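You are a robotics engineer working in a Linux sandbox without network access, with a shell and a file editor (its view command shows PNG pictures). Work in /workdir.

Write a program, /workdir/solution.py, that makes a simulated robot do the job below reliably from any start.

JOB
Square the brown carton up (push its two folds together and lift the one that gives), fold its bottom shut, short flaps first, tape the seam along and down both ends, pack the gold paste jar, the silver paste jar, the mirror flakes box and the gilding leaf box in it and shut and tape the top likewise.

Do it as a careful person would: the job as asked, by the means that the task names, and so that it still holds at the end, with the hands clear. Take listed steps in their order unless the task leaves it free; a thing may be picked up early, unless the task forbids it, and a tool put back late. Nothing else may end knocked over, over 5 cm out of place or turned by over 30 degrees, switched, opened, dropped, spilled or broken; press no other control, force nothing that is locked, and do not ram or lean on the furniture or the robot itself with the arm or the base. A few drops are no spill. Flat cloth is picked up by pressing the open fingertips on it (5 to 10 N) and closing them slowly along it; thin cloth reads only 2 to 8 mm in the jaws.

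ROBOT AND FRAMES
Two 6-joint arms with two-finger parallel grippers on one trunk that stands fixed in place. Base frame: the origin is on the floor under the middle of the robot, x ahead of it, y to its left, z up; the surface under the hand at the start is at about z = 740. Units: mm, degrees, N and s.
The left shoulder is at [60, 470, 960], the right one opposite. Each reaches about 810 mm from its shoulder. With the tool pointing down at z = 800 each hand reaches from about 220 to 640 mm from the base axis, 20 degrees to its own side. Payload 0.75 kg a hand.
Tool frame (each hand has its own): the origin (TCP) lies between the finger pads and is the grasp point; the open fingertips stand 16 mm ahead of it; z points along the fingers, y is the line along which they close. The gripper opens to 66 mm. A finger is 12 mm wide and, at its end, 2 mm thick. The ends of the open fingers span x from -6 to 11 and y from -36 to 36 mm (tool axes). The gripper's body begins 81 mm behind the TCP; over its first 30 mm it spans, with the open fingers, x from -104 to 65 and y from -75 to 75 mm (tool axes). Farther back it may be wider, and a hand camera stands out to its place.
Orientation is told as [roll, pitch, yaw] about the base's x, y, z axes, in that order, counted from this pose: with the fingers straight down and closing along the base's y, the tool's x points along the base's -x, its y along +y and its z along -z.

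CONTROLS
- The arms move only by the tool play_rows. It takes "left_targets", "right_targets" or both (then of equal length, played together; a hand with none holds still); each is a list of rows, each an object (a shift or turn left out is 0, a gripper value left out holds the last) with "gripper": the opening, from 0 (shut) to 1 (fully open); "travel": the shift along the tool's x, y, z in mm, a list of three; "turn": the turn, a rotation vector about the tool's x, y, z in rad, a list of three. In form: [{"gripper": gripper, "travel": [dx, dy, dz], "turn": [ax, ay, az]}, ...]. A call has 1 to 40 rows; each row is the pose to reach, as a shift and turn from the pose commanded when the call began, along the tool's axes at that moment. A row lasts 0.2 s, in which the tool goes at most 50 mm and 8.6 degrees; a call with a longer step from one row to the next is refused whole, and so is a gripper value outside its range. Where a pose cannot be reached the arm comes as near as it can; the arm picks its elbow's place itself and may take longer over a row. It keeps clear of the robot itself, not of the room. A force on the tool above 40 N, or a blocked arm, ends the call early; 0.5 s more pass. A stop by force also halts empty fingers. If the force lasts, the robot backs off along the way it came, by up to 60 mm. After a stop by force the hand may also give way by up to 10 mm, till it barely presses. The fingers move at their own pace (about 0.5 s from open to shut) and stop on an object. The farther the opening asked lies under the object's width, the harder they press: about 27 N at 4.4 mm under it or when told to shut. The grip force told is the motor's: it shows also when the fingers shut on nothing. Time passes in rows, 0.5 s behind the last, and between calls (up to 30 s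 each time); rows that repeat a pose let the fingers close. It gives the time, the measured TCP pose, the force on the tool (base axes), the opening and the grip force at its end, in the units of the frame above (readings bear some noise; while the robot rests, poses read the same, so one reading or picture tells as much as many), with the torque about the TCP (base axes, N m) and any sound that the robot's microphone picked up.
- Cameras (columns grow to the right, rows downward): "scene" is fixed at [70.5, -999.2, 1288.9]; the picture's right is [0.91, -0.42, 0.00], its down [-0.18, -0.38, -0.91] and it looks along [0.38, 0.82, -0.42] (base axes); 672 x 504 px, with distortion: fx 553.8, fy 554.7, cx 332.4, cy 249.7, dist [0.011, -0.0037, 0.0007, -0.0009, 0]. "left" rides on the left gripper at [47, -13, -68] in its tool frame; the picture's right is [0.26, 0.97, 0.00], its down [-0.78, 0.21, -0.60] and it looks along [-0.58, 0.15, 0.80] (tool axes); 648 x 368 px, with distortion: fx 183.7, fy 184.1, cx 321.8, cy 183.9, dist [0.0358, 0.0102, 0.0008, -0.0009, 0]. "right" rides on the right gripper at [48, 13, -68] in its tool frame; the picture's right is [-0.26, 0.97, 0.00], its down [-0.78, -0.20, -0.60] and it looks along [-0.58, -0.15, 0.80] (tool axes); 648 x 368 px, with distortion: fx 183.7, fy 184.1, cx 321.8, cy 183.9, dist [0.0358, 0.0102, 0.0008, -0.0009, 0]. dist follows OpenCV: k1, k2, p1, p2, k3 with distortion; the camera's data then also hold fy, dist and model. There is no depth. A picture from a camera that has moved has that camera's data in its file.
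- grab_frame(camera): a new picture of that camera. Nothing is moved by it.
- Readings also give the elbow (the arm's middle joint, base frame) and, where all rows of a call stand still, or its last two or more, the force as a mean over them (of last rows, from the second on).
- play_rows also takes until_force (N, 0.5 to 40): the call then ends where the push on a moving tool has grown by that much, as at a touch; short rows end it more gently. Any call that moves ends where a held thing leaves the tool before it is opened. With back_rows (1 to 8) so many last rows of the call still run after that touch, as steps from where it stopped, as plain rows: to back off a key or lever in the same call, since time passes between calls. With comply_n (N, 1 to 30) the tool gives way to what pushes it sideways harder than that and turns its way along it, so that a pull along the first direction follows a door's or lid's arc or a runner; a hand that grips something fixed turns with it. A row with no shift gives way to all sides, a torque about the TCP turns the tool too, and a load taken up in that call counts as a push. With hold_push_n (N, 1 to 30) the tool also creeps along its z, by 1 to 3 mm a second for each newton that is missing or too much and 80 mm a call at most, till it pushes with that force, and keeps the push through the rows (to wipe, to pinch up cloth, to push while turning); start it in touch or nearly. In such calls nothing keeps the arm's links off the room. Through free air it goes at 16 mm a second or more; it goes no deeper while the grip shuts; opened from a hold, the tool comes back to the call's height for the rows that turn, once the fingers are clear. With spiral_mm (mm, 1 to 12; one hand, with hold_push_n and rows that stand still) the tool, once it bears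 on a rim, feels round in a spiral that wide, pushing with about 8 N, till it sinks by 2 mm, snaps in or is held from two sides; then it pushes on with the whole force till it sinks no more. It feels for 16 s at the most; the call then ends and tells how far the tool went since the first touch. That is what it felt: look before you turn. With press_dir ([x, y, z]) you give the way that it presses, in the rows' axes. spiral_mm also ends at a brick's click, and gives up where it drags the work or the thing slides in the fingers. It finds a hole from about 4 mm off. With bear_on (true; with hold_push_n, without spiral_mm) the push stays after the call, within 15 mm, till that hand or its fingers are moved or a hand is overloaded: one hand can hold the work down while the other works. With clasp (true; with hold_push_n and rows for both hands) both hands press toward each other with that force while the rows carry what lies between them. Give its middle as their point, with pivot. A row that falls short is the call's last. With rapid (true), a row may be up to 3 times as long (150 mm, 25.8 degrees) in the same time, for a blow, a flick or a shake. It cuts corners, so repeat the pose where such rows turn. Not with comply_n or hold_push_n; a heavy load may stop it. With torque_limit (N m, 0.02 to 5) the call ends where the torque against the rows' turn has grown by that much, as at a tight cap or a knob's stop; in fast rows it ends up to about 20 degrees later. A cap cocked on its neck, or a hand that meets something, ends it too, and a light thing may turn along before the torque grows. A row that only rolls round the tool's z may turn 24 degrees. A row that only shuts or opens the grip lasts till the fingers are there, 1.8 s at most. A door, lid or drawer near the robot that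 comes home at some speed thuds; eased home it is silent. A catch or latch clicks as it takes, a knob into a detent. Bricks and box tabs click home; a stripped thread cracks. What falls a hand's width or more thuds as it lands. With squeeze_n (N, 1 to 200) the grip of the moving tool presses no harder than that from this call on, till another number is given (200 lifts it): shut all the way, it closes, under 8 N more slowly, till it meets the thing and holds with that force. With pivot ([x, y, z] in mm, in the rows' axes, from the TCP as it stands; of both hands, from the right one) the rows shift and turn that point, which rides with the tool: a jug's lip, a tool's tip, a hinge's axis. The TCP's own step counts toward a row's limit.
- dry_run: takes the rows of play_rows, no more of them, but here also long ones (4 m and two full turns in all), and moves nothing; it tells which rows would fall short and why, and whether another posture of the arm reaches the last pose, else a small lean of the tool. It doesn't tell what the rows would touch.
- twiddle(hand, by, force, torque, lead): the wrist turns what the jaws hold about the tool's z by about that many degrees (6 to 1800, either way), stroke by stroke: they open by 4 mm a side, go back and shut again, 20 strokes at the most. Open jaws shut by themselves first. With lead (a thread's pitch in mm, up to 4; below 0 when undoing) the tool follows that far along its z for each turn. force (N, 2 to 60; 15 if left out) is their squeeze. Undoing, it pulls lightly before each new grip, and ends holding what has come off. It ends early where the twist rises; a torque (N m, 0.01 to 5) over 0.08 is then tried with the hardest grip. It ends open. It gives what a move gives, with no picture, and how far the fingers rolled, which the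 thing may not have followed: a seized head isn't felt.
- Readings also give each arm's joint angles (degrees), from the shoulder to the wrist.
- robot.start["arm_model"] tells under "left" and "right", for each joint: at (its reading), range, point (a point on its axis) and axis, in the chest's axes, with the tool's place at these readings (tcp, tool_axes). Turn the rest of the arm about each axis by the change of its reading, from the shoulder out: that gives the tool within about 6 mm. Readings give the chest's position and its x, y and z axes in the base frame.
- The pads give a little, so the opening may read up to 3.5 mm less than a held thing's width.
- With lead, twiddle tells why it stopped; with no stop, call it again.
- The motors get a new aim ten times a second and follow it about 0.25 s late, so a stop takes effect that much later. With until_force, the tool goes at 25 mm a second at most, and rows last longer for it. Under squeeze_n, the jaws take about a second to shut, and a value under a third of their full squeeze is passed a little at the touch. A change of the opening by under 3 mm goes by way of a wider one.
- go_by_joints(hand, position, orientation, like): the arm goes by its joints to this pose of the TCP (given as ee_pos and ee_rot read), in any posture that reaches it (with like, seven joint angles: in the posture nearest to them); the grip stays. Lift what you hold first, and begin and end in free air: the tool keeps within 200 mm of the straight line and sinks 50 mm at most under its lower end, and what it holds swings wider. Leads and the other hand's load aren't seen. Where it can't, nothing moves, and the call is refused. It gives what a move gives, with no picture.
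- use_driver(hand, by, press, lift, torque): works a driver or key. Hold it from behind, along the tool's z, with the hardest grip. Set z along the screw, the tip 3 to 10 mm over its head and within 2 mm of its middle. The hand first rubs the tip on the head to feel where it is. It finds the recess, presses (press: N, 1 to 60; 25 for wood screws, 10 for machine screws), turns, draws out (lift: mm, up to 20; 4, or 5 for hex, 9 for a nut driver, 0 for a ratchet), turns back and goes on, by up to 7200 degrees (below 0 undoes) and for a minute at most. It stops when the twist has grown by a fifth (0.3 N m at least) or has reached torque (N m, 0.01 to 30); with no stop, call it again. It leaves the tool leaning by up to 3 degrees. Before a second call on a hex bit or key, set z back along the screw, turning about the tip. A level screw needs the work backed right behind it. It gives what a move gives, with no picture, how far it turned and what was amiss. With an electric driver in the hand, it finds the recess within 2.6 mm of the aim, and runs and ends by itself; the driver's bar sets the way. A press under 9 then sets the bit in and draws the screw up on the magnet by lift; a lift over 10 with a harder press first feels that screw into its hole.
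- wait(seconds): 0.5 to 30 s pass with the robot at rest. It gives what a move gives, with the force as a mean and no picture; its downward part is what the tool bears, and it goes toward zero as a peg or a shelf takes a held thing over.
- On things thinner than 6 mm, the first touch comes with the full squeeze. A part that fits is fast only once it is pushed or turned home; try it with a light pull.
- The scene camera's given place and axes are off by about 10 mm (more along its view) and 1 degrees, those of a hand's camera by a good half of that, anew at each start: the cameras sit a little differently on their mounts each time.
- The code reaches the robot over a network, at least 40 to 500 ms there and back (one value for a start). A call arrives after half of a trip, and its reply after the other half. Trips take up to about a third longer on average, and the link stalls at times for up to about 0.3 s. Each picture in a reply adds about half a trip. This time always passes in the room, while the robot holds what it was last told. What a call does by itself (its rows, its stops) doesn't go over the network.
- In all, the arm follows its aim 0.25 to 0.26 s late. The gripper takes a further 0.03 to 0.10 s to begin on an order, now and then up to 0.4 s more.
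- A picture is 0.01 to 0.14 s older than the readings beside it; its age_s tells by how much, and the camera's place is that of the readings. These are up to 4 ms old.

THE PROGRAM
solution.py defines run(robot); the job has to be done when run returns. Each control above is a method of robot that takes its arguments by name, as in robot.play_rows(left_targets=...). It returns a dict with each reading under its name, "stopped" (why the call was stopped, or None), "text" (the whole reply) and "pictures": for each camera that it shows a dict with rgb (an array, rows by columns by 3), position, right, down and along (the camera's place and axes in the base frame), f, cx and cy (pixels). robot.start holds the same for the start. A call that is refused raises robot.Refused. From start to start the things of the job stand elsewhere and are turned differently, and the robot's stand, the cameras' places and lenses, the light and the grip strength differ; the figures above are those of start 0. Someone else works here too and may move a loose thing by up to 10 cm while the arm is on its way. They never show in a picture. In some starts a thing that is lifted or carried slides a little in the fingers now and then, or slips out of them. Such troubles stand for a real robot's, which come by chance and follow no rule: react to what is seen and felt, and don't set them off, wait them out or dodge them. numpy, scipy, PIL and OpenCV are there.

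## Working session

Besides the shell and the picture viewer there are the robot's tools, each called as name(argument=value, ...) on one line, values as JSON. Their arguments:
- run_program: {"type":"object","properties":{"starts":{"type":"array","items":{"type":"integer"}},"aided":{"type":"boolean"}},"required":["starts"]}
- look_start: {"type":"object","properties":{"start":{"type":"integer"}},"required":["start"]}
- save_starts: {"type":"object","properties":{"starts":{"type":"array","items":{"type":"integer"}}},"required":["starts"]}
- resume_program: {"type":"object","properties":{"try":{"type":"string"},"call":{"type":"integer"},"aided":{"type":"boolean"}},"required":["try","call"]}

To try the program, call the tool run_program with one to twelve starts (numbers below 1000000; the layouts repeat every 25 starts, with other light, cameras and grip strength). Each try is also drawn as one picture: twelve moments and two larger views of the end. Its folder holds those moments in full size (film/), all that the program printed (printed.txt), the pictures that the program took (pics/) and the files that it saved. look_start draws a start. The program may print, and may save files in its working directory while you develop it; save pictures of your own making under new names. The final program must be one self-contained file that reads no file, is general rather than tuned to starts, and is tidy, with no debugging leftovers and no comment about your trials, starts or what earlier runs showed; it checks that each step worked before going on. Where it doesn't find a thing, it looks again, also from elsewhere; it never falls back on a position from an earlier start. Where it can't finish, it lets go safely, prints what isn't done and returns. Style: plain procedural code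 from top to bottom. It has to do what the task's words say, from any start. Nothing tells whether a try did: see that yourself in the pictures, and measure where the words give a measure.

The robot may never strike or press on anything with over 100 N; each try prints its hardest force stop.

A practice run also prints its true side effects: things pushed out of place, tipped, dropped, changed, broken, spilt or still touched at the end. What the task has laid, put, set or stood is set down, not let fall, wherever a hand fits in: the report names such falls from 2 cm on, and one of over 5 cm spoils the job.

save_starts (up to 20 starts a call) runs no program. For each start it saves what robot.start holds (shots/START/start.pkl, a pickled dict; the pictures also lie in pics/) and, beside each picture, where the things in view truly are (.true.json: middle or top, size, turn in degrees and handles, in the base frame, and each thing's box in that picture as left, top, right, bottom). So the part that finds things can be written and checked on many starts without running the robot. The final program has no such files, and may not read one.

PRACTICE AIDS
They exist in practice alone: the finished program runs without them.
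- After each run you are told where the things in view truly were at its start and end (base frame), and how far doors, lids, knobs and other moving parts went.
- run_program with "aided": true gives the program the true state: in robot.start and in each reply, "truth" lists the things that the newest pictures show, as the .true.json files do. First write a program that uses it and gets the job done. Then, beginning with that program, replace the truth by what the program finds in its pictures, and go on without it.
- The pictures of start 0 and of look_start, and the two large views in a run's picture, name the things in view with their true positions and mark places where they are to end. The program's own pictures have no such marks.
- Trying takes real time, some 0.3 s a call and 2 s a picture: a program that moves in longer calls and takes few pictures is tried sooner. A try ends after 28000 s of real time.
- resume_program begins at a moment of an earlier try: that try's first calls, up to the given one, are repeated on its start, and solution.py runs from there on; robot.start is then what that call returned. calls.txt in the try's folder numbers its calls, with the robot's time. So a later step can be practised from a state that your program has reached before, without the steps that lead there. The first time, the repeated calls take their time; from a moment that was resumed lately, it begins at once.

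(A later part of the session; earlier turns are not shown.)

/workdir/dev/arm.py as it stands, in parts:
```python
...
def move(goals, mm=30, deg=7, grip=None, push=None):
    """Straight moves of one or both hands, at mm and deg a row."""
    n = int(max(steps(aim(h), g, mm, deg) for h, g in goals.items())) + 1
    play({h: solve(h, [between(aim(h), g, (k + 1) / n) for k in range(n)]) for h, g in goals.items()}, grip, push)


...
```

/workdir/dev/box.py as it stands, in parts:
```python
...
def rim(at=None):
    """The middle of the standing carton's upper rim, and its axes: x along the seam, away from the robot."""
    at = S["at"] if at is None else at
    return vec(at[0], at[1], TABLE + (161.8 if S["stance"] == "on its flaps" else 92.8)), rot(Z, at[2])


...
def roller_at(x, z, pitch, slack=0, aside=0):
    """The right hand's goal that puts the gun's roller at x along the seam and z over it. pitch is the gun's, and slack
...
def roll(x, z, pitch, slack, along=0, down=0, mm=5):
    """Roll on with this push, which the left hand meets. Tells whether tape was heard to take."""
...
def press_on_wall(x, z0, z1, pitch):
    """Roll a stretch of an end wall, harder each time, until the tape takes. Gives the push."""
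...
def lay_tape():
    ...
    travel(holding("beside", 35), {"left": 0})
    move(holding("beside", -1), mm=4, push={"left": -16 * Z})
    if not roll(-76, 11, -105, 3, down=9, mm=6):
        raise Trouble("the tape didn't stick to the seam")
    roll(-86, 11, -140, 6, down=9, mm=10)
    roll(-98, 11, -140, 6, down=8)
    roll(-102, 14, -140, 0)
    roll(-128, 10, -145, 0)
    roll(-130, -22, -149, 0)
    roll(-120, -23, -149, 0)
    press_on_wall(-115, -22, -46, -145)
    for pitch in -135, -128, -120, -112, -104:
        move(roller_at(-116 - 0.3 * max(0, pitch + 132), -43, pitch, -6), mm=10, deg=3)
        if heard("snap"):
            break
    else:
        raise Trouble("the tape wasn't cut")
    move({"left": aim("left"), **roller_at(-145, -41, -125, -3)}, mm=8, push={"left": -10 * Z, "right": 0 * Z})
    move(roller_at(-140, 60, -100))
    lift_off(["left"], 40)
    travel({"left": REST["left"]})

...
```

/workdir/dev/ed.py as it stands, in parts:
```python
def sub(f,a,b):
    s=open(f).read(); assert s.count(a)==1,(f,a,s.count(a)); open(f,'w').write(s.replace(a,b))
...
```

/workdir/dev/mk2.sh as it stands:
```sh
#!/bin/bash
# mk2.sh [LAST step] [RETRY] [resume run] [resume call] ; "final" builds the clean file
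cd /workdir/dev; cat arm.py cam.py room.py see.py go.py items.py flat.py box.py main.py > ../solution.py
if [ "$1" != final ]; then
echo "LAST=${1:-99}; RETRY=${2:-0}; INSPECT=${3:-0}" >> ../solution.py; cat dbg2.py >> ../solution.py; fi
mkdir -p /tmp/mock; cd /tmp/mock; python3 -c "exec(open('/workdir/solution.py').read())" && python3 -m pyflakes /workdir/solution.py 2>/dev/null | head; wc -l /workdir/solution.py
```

```bash
cd /workdir/dev; cat see.py; cat o.sh tr.sh tp.sh crop.py mont.py ed.py
```

```text
def ramp(x, a, b):
    return np.clip((x - a) / (b - a), 0, 1)


def likeness(view, name):
    """For each pixel, how much its colour is that of the named thing. A thing's name with "+" also takes its glare."""
    if "table" not in view:
        r, g, b = np.moveaxis(cv2.GaussianBlur(view["rgb"].astype(np.float32), (0, 0), 0.7), -1, 0)
        light = r + g + b + 30
        warm, green, burnt = (r - b) / light, (g - (r + b) / 2) / light, ramp(np.maximum(r, b), 240, 250)
        table = ramp(-warm, 0.02, 0.06) * np.maximum(ramp(np.abs(green), 0.035, 0.018), burnt)
        around = lambda a: cv2.blur(a * table, (61, 61)) / (cv2.blur(table, (61, 61)) + 0.01)
        paler = ramp(warm / np.minimum(around(warm), -0.02), 0.8, 0.55) * ramp(light / (around(light) + 1), 0.75, 0.95)
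        view.update({"table": np.maximum(table, burnt * ramp(warm, 0.02, 0)),
                     "carton": ramp(warm, 0.01, 0.08) * ramp(green, -0.03, -0.012) * np.maximum(ramp(green - 0.08 * warm, 0.035, 0.02), burnt),
                     "handle": ramp(warm, 0.08, 0.2) * ramp(-green, 0.04, 0.09),
                     "roll": ramp(warm, 0.1, 0.24),
                     "gold paste jar": ramp(warm, 0.02, 0.1) * ramp(green - 0.08 * warm, 0.012, 0.028),
                     "silver paste jar": paler * ramp(warm, 0.06, 0.03) * ramp(np.abs(green), 0.022, 0.012),
                     "mirror flakes box": ramp(-warm, 0.02, 0.06) * ramp(green - 0.02 * burnt, 0.012, 0.03),
                     "gilding leaf box": ramp(-green, 0.02, 0.045) * ramp(warm, 0.1, 0.05), "glare": paler})
    if name not in view:
        view[name] = np.maximum(view[name[:-1]], view["glare"] * (1 - view["carton"] * ("gold" not in name)))
    return view[name]


def lookup(image, pixels):
    h, w = image.shape[:2]
    return image[np.clip(pixels[..., 1] + 0.5, 0, h - 1).astype(int), np.clip(pixels[..., 0] + 0.5, 0, w - 1).astype(int)]


def cone(eye, points):
    """The corners on a convex part's outline as seen from the eye, and the inward normals of the planes through them."""
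    d = points - eye
    c = d @ frame(unit(d).mean(0), vec(0.6, 0.7, 0.3))
    ring = cv2.convexHull((c[:, :2] / np.maximum(c[:, 2:], 1)).astype(np.float32), returnPoints=False)[:, 0]
    return ring, unit(np.cross(d[ring], d[np.roll(ring, -1)]))


def in_sight(view, points, margin=0.04):
    """Which points are in the picture and not behind fingers or arms."""
    cam = camera(view)
    d = unit(points - cam[0])
    seen = in_picture(view, project(view, points, cam)) & (d @ cam[1][:, 2] > 0.3)
    if view["name"] in SIDE:
        p, R = pose_at(view["name"], view["q"] + S["offset"][view["name"]])
        finger = np.array([(x, view["width"] / 2 + y, z) for xs, ys, z in (((-2, 9), (0, 2), 16), ((-28, 28), (3, 28), -45),
                                                                           ((-28, 0), (3, 28), -70)) for x in xs for y in ys])
        for side in -1, 1:
            seen &= (d @ cone(cam[0], p + (finger * (1, side, 1)) @ R.T)[1].T < -margin).any(-1)
    if "balls" not in view:
        balls = [arm_balls(h, q + S["offset"][h], opening) for h, (q, opening) in view["arms"].items()]
        view["balls"] = [np.concatenate(b) for b in zip(*balls)]
    centres, radii = view["balls"][0] - cam[0], view["balls"][1] + 4
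    ahead = np.clip(d @ centres.T, 0, np.linalg.norm(points - cam[0], axis=-1, keepdims=True))
    return seen & ((centres**2).sum(1) - 2 * ahead * (d @ centres.T) + ahead**2 > radii**2).all(-1)


def outline(view, parts):
    """Points on the parts' visible outline: their weights on the parts' corners, outward normals in the picture, and names."""
    cam, points = camera(view), np.vstack([p for _, p in parts])
    cones = [cone(cam[0], p) for _, p in parts]
    firsts = np.cumsum([0] + [len(p) for _, p in parts])
    rows = []
    for k, (ring, normals) in enumerate(cones):
        i, j = firsts[k] + ring, firsts[k] + np.roll(ring, -1)
        run = np.r_[0, np.cumsum(np.linalg.norm(unit(points[i] - cam[0]) - unit(points[j] - cam[0]), axis=1))]
        step = max(4 / view["f"], run[-1] / 40)
        at = np.interp(np.arange(step / 2, run[-1], step), run, np.arange(len(run)))
        e = at.astype(int)
        rows.append(np.c_[i[e], j[e], at - e, -normals[e], 0 * e + k])
    rows = np.vstack(rows)
    (i, j), t, out, owner = rows[:, :2].T.astype(int), rows[:, 2], rows[:, 3:6], rows[:, 6].astype(int)
    weights = np.eye(len(points))[i] * (1 - t[:, None]) + np.eye(len(points))[j] * t[:, None]
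    spots, names = weights @ points, np.array([n for n, _ in parts])[owner]
    keep, far = in_sight(view, spots), np.linalg.norm(spots - cam[0], axis=1)
    for (name, part), (_, normals) in zip(parts, cones):
        matters = (names == name) | (np.linalg.norm(part.mean(0) - cam[0]) < far)
        for px in 0.3, 2, 4:
            keep &= ~(matters & ((unit(spots - cam[0]) + out * px / view["f"]) @ normals.T > 0).all(1))
    here = project(view, spots, cam)
    normal = unit((project(view, spots + 0.2 * unit(points[j] - points[i]), cam) - here)[:, ::-1] * (1, -1))
    keep &= names != "other"
    return weights[keep], normal[keep], names[keep]


def linearise(shape, x, views):
    """For each view: the outline's pixels, how they change with x, their normals and names."""
    lines = [outline(view, shape(x)) for view in views]
    pixels = []
    for dx in np.vstack([np.eye(len(x)) * 0.05, 0 * x]):
        points = np.vstack([p for _, p in shape(x + dx)])
        pixels.append([project(view, line[0] @ points) for view, line in zip(views, lines)])
    return [(p[-1], np.stack([(q - p[-1]) / 0.05 for q in p[:-1]], -1)) + line[1:] for p, line in zip(zip(*pixels), lines)]


def likeness_at(view, names, pixels):
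    values = np.zeros(pixels.shape[:-1], np.float32)
    for name in set(names):
        values[names == name] = lookup(likeness(view, name), pixels[names == name])
    return values


def search(shape, x0, sigma, views, rounds=7, tries=400):
    """Coarse fit: draw values round x0 and home in on those that put the things' colours inside the outline only."""
    random, x, spread = np.random.default_rng(0), x0, np.diag(sigma**2.0)
    for k in range(rounds):
        dx = random.multivariate_normal(0 * x0, spread, tries)
        score = -(((x + dx - x0) / sigma)**2).sum(1) / 2
        for view, (pixels, J, normals, names) in zip(views, linearise(shape, x, views)):
            moved = pixels[:, None] + np.swapaxes(J @ dx.T, 1, 2)
            for px in (4, 10) if k < rounds / 2 else (2, 5):
                score += (likeness_at(view, names, moved - px * normals[:, None])
                          * (1 - likeness_at(view, names, moved + px * normals[:, None]))).sum(0)
        best = dx[np.argsort(-score)[:tries // 14]]
        x, spread = x + best.mean(0), 0.75 * np.cov(best.T) + 0.25 * spread
    return x


def edge_offsets(view, pixels, normals, names, reach):
    """How far along its normal each outline point is from the edge in the picture, and whether one was found."""
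    s = np.arange(-reach - 4, reach + 4.1, 0.5)
    line = pixels[:, None] + s[:, None] * normals[:, None]
    like = likeness_at(view, names, line)
    step = correlate1d(like, np.r_[[1] * 6, 0, 0, 0, [-1] * 6] / 6, axis=1, mode="nearest")
    across = normals[:, None, ::-1] * (1, -1)
    colour = sum(cv2.remap(view["rgb"].astype(np.float32), (line + t * across).astype(np.float32), None, cv2.INTER_LINEAR) for t in (-1, 0, 1))
    slope = np.linalg.norm(gaussian_filter1d(colour / 3, 1.2, axis=1, order=1), axis=2)
    slope_peak = (slope >= np.roll(slope, 1, 1)) & (slope >= np.roll(slope, -1, 1)) & (np.abs(s) <= reach)
    k = np.clip((slope_peak * np.sqrt(slope) * np.maximum(step, 0)**2 * np.exp(-(s / reach)**2)).argmax(1), 1, len(s) - 2)
    n = np.arange(len(k))
    a, b, c = slope[n, k - 1], slope[n, k], slope[n, k + 1]
    return s[k] + 0.25 * np.clip((c - a) / (2 * b - a - c + 1e-6), -1, 1), slope_peak[n, k] & (step[n, k] > 0.35)


def refine(shape, x, x0, sigma, views, reaches=(6, 3, 2.5)):
    """Fine fit to the edges in the pictures. Gives the values, and the share of the first thing's outline that was found;
    an edge is only missed where the table is behind it."""
    for reach in reaches:
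        rows = []
        for view, (pixels, J, normals, names) in zip(views, linearise(shape, x, views)):
            if len(pixels):
                due = lookup(S["room"], cell_of(on_level(view, pixels, TABLE))) * (rays(view, pixels)[:, 2] < 0) > 10
                rows.append((np.einsum("ij,ijk->ik", normals, J), *edge_offsets(view, pixels, normals, names, reach), due, names))
        if not rows:
            return x, 0.0
        A, miss, found, due, names = map(np.concatenate, zip(*rows))
        dx = 0 * x
        for scale in np.geomspace(reach / 2, 0.5, 6):
            w = found / (1 + ((miss - A @ dx) / scale)**2)
            dx = np.linalg.solve((A.T * w) @ A + np.diag(sigma**-2.0), (A.T * w) @ miss + (x0 - x) / sigma**2)
        x = x + dx
    own = names == shape(x)[0][0]
    good = own & found & (np.abs(miss - A @ dx) < 1.5)
    return x, good.sum() / ((good | own & due).sum() + 3)


def fit(shape, x0, sigma, views, rounds=4):
    return refine(shape, search(shape, x0, sigma, views, rounds, 50 * rounds), x0, 2 * sigma, views, (5, 3, 2.5))


ARM_SIGMA = vec(1, 1, 1, 3, 3, 3, 6, 6, 6, 0.7, 0.7, 0.7, 5, 5, 5, 1, 1, 1)


def set_arm(hand, x):
    R = rot(x[15:18], 1)
    S["offset"][hand], S["mount"][hand], S["base"][hand] = x[:6], x[6:12], (shoulder(hand) - R @ shoulder(hand) + x[12:15], R)


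def carton_parts(boxes):
    return [("carton", corners(box)) for box in boxes]


def flat_boxes(at):
    return panels(lying(*at, 2.2), 2.2)


CELL = 5
GRID = np.stack(np.meshgrid(np.arange(150, 851.0, CELL), np.arange(-850, 501.0, CELL), [0], indexing="ij"), -1)[:, :, 0]


def cell_of(points):
    return (points[..., 1::-1] - GRID[0, 0, 1::-1]) / CELL


def plan_view(views, name, z, cells=GRID):
    """The likeness on a level over the table, averaged over the views that see each cell; near, steep views count most."""
    total, count, points = 0, 0.02, cells + (TABLE + z) * Z
    for view in views:
        d = camera(view)[0] - points
        weight = in_sight(view, points) * np.maximum(unit(d)[..., 2], 0)**3
        total, count = total + weight * lookup(likeness(view, name), project(view, points)), count + weight
    return (total / count).astype(np.float32)


def matches(terms, yaws, bias=0, count=1):
    """The places and turns at which the stamps (functions of x and y) add up highest over their maps."""
    span = np.arange(-62, 63) * CELL
    x, y = np.meshgrid(span, span, indexing="ij")
    scores, found = [], []
    for yaw in yaws:
        c, s = cs(yaw)
        kernels = [(m, stamp(c * x + s * y, c * y - s * x).astype(np.float32)) for m, stamp in terms]
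        scores.append(bias + sum(cv2.filter2D(m, -1, k / k.sum(), borderType=cv2.BORDER_CONSTANT) for m, k in kernels))
    score, turn = np.max(scores, 0), np.argmax(scores, 0)
    for _ in range(count):
        cell = np.unravel_index(score.argmax(), score.shape)
        found.append(vec(*GRID[cell][:2], yaws[turn[cell]]))
        score[np.linalg.norm(GRID - GRID[cell], axis=-1) < 50] = -99
    return found


def oblong(x0, y0, a, b, rim=0):
    """A stamp: a rectangle, or the rim round it."""
    def inside(x, y):
        out = np.maximum(np.abs(x - x0) - a, np.abs(y - y0) - b)
        return (out > 5) & (out < 5 + rim) if rim else out < 0
    return inside


def spot_flat(views):
    brown, blue = plan_view(views, "carton", 8), plan_view(views, "table", 0)
    return matches([(brown - blue, oblong(70, 0, 170, 116)), (blue, oblong(70, 0, 170, 116, 35))], range(-180, 0, 6))[0]


def right_way_round(flat, views):
    """The flat's outline is the same after a half turn; the dark slots between its upper flaps are not."""
    ways = [flat, np.r_[flat[:2] + 140 * vec(*cs(flat[2])), wrap(flat[2] + 180)]]
    dark = [0, 0]
    for k, (x, y, yaw) in enumerate(ways):
        points = vec(x, y, TABLE + 10) + np.array([[(u, v, 0) for u in range(28, 53)] for v in (-100, -80, -60, 60, 80, 100)]) @ rot(Z, yaw).T
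        for view in views:
            red = lookup(view["rgb"], project(view, points))[..., 0] + 9.0
            dark[k] += (in_sight(view, points).all(1) * (1 - red.min(1) / np.median(red, 1))).sum()
    return ways[int(np.argmax(dark))]


def fit_item(name, at, views):
    """An item's place and turn from a guess, and the share of its outline that bears this out."""
    others = [("other", item_points(n, a)) for n, a in S["items"].items() if n != name]
    shape = lambda x: [(name + "+", item_points(name, x, "silver" in name))] + others
    return fit(shape, at, vec(12, 12, 14), views)


def spot_item(name, views):
    a, b, high = ITEMS[name] / (2, 2, 1)
    own = plan_view(views, name, high if "silver" in name else 0.6 * high)
    taken = S["carton"] + [item_box(n, at) for n, at in S["items"].items() if n != name]
    bias = -1.0 * ((S["room"] < 15) | (plan_gap(GRID, taken) < 15))
    blue = plan_view(views, "table", high)
    terms = [(2 * np.sqrt(own) - blue, oblong(0, 0, a - 4, b - 4)), (2 * blue - own, oblong(0, 0, a, b, 20))]
    guesses = matches(terms, range(0, 180, 15 if "box" in name else 180), bias, 1 if "box" in name else 4)
    if "box" in name:
        guesses = [guesses[0] + (0, 0, turn) for turn in (0, 45, 90, 135)]
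    return max((fit_item(name, at, views) for at in guesses), key=lambda f: f[1] + np.sqrt(lookup(cv2.blur(own, (7, 7)), cell_of(f[0])) + 1e-6))


def fit_gun(at, views):
    return fit(lambda x: gun_parts(gun_on_table(x)), at, vec(10, 10, 4), views)


def spot_gun(views):
    red = plan_view(views, "handle", 35)
    terms = [(2 * red, oblong(-88, -17, 65, 11)), (red, oblong(36, 8, 25, 25)), (plan_view(views, "roll", 35), oblong(36, 8, 45, 45))]
    return fit_gun(matches(terms, range(-180, 180, 8), -1.0 * (S["room"] < 50))[0], views)


def map_table(views):
    """For each cell, how far it is inside the table's edge."""
    blue = cv2.morphologyEx(np.uint8(plan_view(views, "table", 0) > 0.6), cv2.MORPH_OPEN, np.ones((3, 3)))
    _, labels, stats, _ = cv2.connectedComponentsWithStats(blue * np.uint8(GRID[..., 0] > 185))
    cells = np.argwhere((stats[labels, 4] > 500) & (labels > 0))[:, ::-1].astype(np.int32)
    return CELL * cv2.distanceTransform(cv2.fillConvexPoly(0 * blue, cv2.convexHull(cells), 1), cv2.DIST_L2, 5)


def map_clutter(views, known):
    """For each cell, how far it is from whatever else stands on the table."""
    other = (plan_view(views, "table", 0) < 0.12) & (S["room"] > 15) & (plan_gap(GRID, known) > 15)
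    return CELL * cv2.distanceTransform(1 - cv2.morphologyEx(np.uint8(other), cv2.MORPH_OPEN, np.ones((6, 6))), cv2.DIST_L2, 5)


def calibrate(views):
    """Find how the arms and cameras truly sit, and where the flat carton lies, from its outline in all views."""
    flat, S["room"] = spot_flat(views), map_table(views)
    arms = []
    for hand in SIDE:
        def one(x):
            set_arm(hand, x)
            return carton_parts(flat_boxes(x[18:]))
        own, x0, sigma = [v for v in views if v["name"] == hand], np.r_[np.zeros(18), flat], np.r_[ARM_SIGMA, 25, 25, 6]
        arms.append(refine(one, search(one, x0, sigma, own, 9), x0, sigma, own, (10, 6, 4))[0])

    def both(x):
        set_arm("left", x[:18])
        set_arm("right", x[18:36])
        return carton_parts(flat_boxes(x[36:]))
    x, sigma, near = np.r_[arms[0][:18], arms[1]], np.r_[ARM_SIGMA, ARM_SIGMA, 99, 99, 99], [v for v in views if v["name"] in SIDE]
    for reaches in (12, 6, 3), (5, 3, 2.5):
        x[36:] = right_way_round(x[36:], near)
        x, share = refine(both, x, np.r_[np.zeros(36), x[36:]], sigma, near, reaches)

    def scene(seat):
        S["mount"]["scene"] = seat
        return carton_parts(flat_boxes(x[36:]))
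    fit(scene, np.zeros(6), vec(8, 8, 8, 0.8, 0.8, 0.8), [v for v in views if v["name"] == "scene"], 7)
    return x[36:], share
#!/bin/bash
# o.sh run [grep pattern]
for d in /workdir/runs/$1*/; do echo "--- $(basename $d)"; grep -E "${2:-.}" $d/out.txt | cut -c1-${W:-200}; done
#!/bin/bash
# tr.sh run_glob from to [sed-removal letter B/T/BT]
f=$(ls -d /workdir/runs/$1/)trace.txt
awk -v a=$2 -v b=$3 '{ if (match($0,/#[0-9]+/)) n=substr($0,RSTART+1,RLENGTH-1)+0; if (n>=a && n<=b) print }' $f | sed -E "s/ [${4:-X}]:[^ ]*//g; s/>find_carton:[0-9]+/>fc/" | cut -c1-${W:-210}
#!/bin/bash
# short tape trace
grep -E 'lay_tape|slid|TROUBLE|gun \[' /workdir/runs/$1/trace.txt | grep -vE 'JOINTS|>> #|fit |L\[[^R]*C\[' | sed -E 's/ [0-9]+s [a-z>]*>lay_tape//; s/ (L\[.*)?R\[[^]]*\]/ /; s/ [BT]:[^ ]*//g; s/(C\[[^ ]* [^ ]* [^ ]*)[^]]*/\1/' | cut -c1-150
import sys
from PIL import Image
# crop.py scale (file x0 y0 x1 y1 rot)...
sc=float(sys.argv[1]); a=sys.argv[2:]; ims=[]
for i in range(0,len(a),6):
    im=Image.open(a[i]).convert('RGB').crop(tuple(map(int,a[i+1:i+5]))); im=im.resize((int(im.width*sc),int(im.height*sc)),Image.LANCZOS).rotate(int(a[i+5]),expand=True); ims.append(im)
M=Image.new('RGB',(sum(i.width for i in ims),max(i.height for i in ims))); x=0
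for i in ims: M.paste(i,(x,0)); x+=i.width
M.save('/workdir/v/a.png')
import sys,glob,os
from PIL import Image, ImageDraw
# mont.py out cols scale files...
out,cols,sc=sys.argv[1],int(sys.argv[2]),float(sys.argv[3])
fs=sys.argv[4:]
ims=[Image.open(f).convert('RGB') for f in fs]
ims=[i.resize((int(i.width*sc),int(i.height*sc)),Image.LANCZOS) for i in ims]
w=max(i.width for i in ims)
rows=[ims[i:i+cols] for i in range(0,len(ims),cols)]
H=[max(i.height for i in r) for r in rows]
M=Image.new('RGB',(w*min(cols,len(ims)),sum(H)))
for k,(i,f) in enumerate(zip(ims,fs)):
    ImageDraw.Draw(i).text((3,3),os.path.basename(f),fill=(255,255,0))
    M.paste(i,((k%cols)*w,sum(H[:k//cols])))
M.save(out)
def sub(f,a,b):
    s=open(f).read(); assert s.count(a)==1,(f,a,s.count(a)); open(f,'w').write(s.replace(a,b))
def cut(f,a,b,new):
    s=open(f).read(); i=s.index(a); j=s.index(b,i) if b else len(s); open(f,'w').write(s[:i]+new+s[j:])
```

View /workdir/runs/052_start50/end150.png

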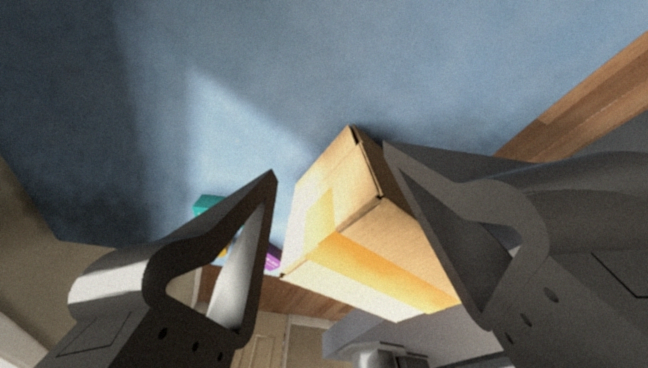

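```bash
cd /workdir/dev; ./tp.sh 052_start50 | tail -32; python3 crop.py 4 ../runs/052_start50/end150.png 270 110 420 300 180
```

```text
>>   #180 slid [0 0 0]  gun[-1 2 -1][0 2 1] roller[314 -426 -127]
#181:1631 e[2 -1 -4]F[-10 -5 -8]w21.6 q71 C[382 -33 -15] gun[2 3 -4][-2 1 1] roller[154 -57 -46]  
>>   #187 slid [1 0 -5]  gun[2 3 -4][-2 1 1] roller[152 -57 -46]
#190:1636 e[1 -2 -4]F[-11 -8 -9]w21.6 q59 C[382 -33 -15] gun[2 2 -3][-3 1 0] roller[134 -4 -59]  
#191:1637 e[2 -1 -2]F[6 4 -1]w21.6 q59 C[382 -33 -15] gun[2 2 -3][0 1 0] roller[135 1 -58]  
#192:1637 e[4 -3 -4]F[14 8 -1]w22.0 q66 C[382 -33 -15] gun[2 3 -3][-2 1 3] roller[116 -3 -60]  
#193:1637 e[3 -2 -4]F[4 0 -5]w22.0 q66 C[382 -33 -15] gun[2 3 -3][-2 1 4] roller[116 -3 -60]  
#194:1637 e[-4 4 -4]F[13 6 -3]w22.3 q66 C[381 -33 -15] gun[4 3 -3][-4 1 6] roller[116 1 -62]  
#195:1637 e[-6 5 -5]F[-6 -9 -10]w22.3 q60 C[380 -32 -14] gun[3 4 -3][-2 2 6] roller[114 5 -31]  rip
#196:1638 e[-5 4 -4]F[7 2 -3]w22.3 q60 C[380 -32 -14] gun[4 4 -3][-5 1 6] roller[114 2 -31]  
#197:1638 e[-5 4 -3]F[-7 -10 -11]w22.3 q54 C[380 -32 -14] gun[4 4 -4][-2 1 6] roller[114 3 -9]  
#198:1639 e[-5 4 -2]F[10 4 1]w22.3 q54 C[380 -32 -14] gun[4 4 -3][-3 1 6] roller[113 2 -8]  
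#199:1639 e[-2 3 -4]F[2 2 -8]w22.0 q53 C[380 -32 -14] gun[3 3 -4][-2 2 5] roller[104 5 8]  rip
#200:1640 e[1 -1 -1]F[10 10 3]w22.0 q62 C[380 -32 -14] gun[4 3 -3][-1 3 2] roller[89 5 11]  
#201:1641 e[1 -1 -1]F[2 0 -3]w21.6 q62 C[380 -32 -14] gun[4 2 -3][-1 3 2] roller[89 5 11]  
#202:1641 e[2 -1 2]F[9 7 9]w21.6 q63 C[380 -32 -14] gun[4 3 -3][-1 2 1] roller[87 6 10]  rip
#203:1642 e[4 -3 1]F[8 7 9]w21.6 q69 C[380 -32 -15] gun[4 3 -3][-2 1 2] roller[47 -3 10]  rip
#207:1647 e[4 -1 0]F[6 7 6]w21.6 q79 C[380 -32 -15] gun[2 3 -3][-2 1 2] roller[-69 -2 10]  rip, rip, rip
#208:1649 e[2 0 -3]F[3 -1 2]w22.3 q93 C[380 -32 -15] gun[1 2 -2][-2 0 6] roller[-80 -5 11]  rip
#209:1650 e[2 -1 -3]F[3 -8 -2]w22.3 q92 C[380 -32 -15] gun[2 2 -2][-3 1 6] roller[-91 -4 10]  rip
#210:1651 e[1 1 -1]F[1 -4 -3]w22.0 q92 C[380 -32 -15] gun[3 1 -1][-1 2 -1] roller[-102 3 9]  
#211:1652 e[1 1 -3]F[3 -8 -5]w22.0 q91 C[380 -32 -15] gun[3 1 -1][0 1 -3] roller[-134 1 -2]  
#212:1653 e[2 0 -2]F[0 1 -1]w22.0 q94 C[380 -32 -14] gun[4 0 -1][-1 2 -3] roller[-136 3 -36]  
#213:1654 e[1 0 -3]F[-3 9 -5]w22.0 q96 C[380 -32 -14] gun[4 0 -1][-1 2 -4] roller[-127 2 -38]  
#214:1655 e[-2 0 -5]F[-5 10 -6]w22.3 q97 C[380 -32 -15] gun[4 -1 0][2 1 -6] roller[-118 1 -33]  
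#215:1655 e[0 0 -2]F[-9 11 -5]w22.7 q97 C[380 -32 -15] gun[4 -2 0][2 0 -7] roller[-119 -1 -33]  rip
#216:1655 e[1 1 3]F[-8 2 1]w23.0 q98 C[380 -32 -15] gun[3 -2 1][3 0 -7] roller[-120 0 -53]  rip
#217:1657 e[4 0 -3]F[-5 3 -9]w23.4 q98 C[379 -33 -14] gun[4 -2 1][4 0 -8] roller[-120 -2 -55]  
#218:1657 e[3 0 -1]F[-6 4 -8]w23.8 q98 C[379 -33 -14] gun[4 -3 1][6 -1 -8] roller[-124 -2 -53]  snap
#219:1662 e[1 1 -1]F[0 4 -8]w22.0 q95 C[379 -33 -14] gun[5 -1 1][6 -1 -5] roller[-150 -3 -50]  
#220:1663 e[0 0 -3]F[-3 -9 -10]w22.0 q69 C[379 -33 -14] gun[4 1 -1][5 -1 -5] roller[-155 -6 54]  
>>   #229 gun [446 -470 -11] moved[3 -10 -7] sh0.58 err[ 0.5 -2.3  1.1]
```

View /workdir/v/a.png

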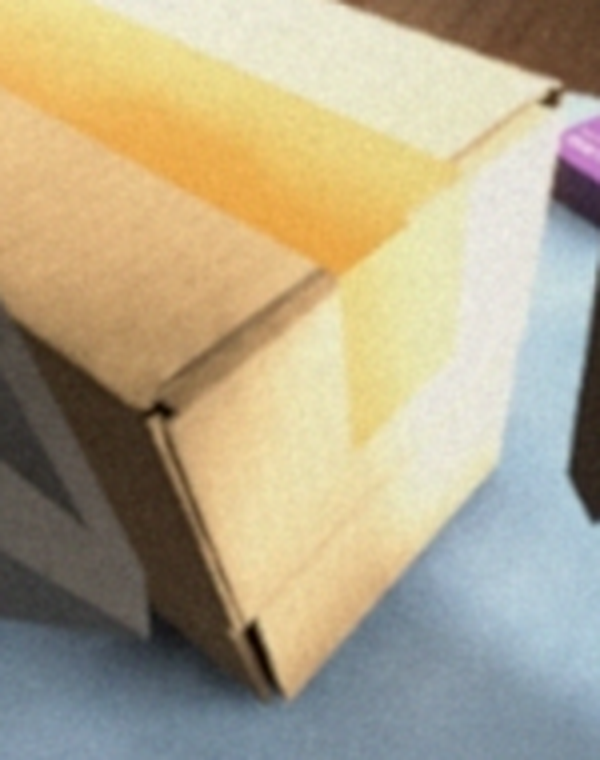

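```bash
cd /workdir/dev; python3 - <<'E'
exec(open('ed.py').read())
sub('box.py','''    roll(-130, -22, -149, 0)
    roll(-120, -23, -149, 0)
    press_on_wall(-115, -22, -46, -145)
    for pitch in -135, -128, -120, -112, -104:
        move(roller_at(-116 - 0.3 * max(0, pitch + 132), -43, pitch, -6), mm=10, deg=3)
''','''    roll(-130, -19, -149, 0)
    roll(-120, -20, -149, 0)
    press_on_wall(-115, -19, -43, -145)
    for pitch in -135, -128, -120, -112, -104:
        move(roller_at(-116 - 0.3 * max(0, pitch + 132), -40, pitch, -6), mm=10, deg=3, push={"right": 6 * rim()[1][:, 0]})
''')
E
./mk2.sh 99 1 1
```

```text
1945 /workdir/solution.py
```

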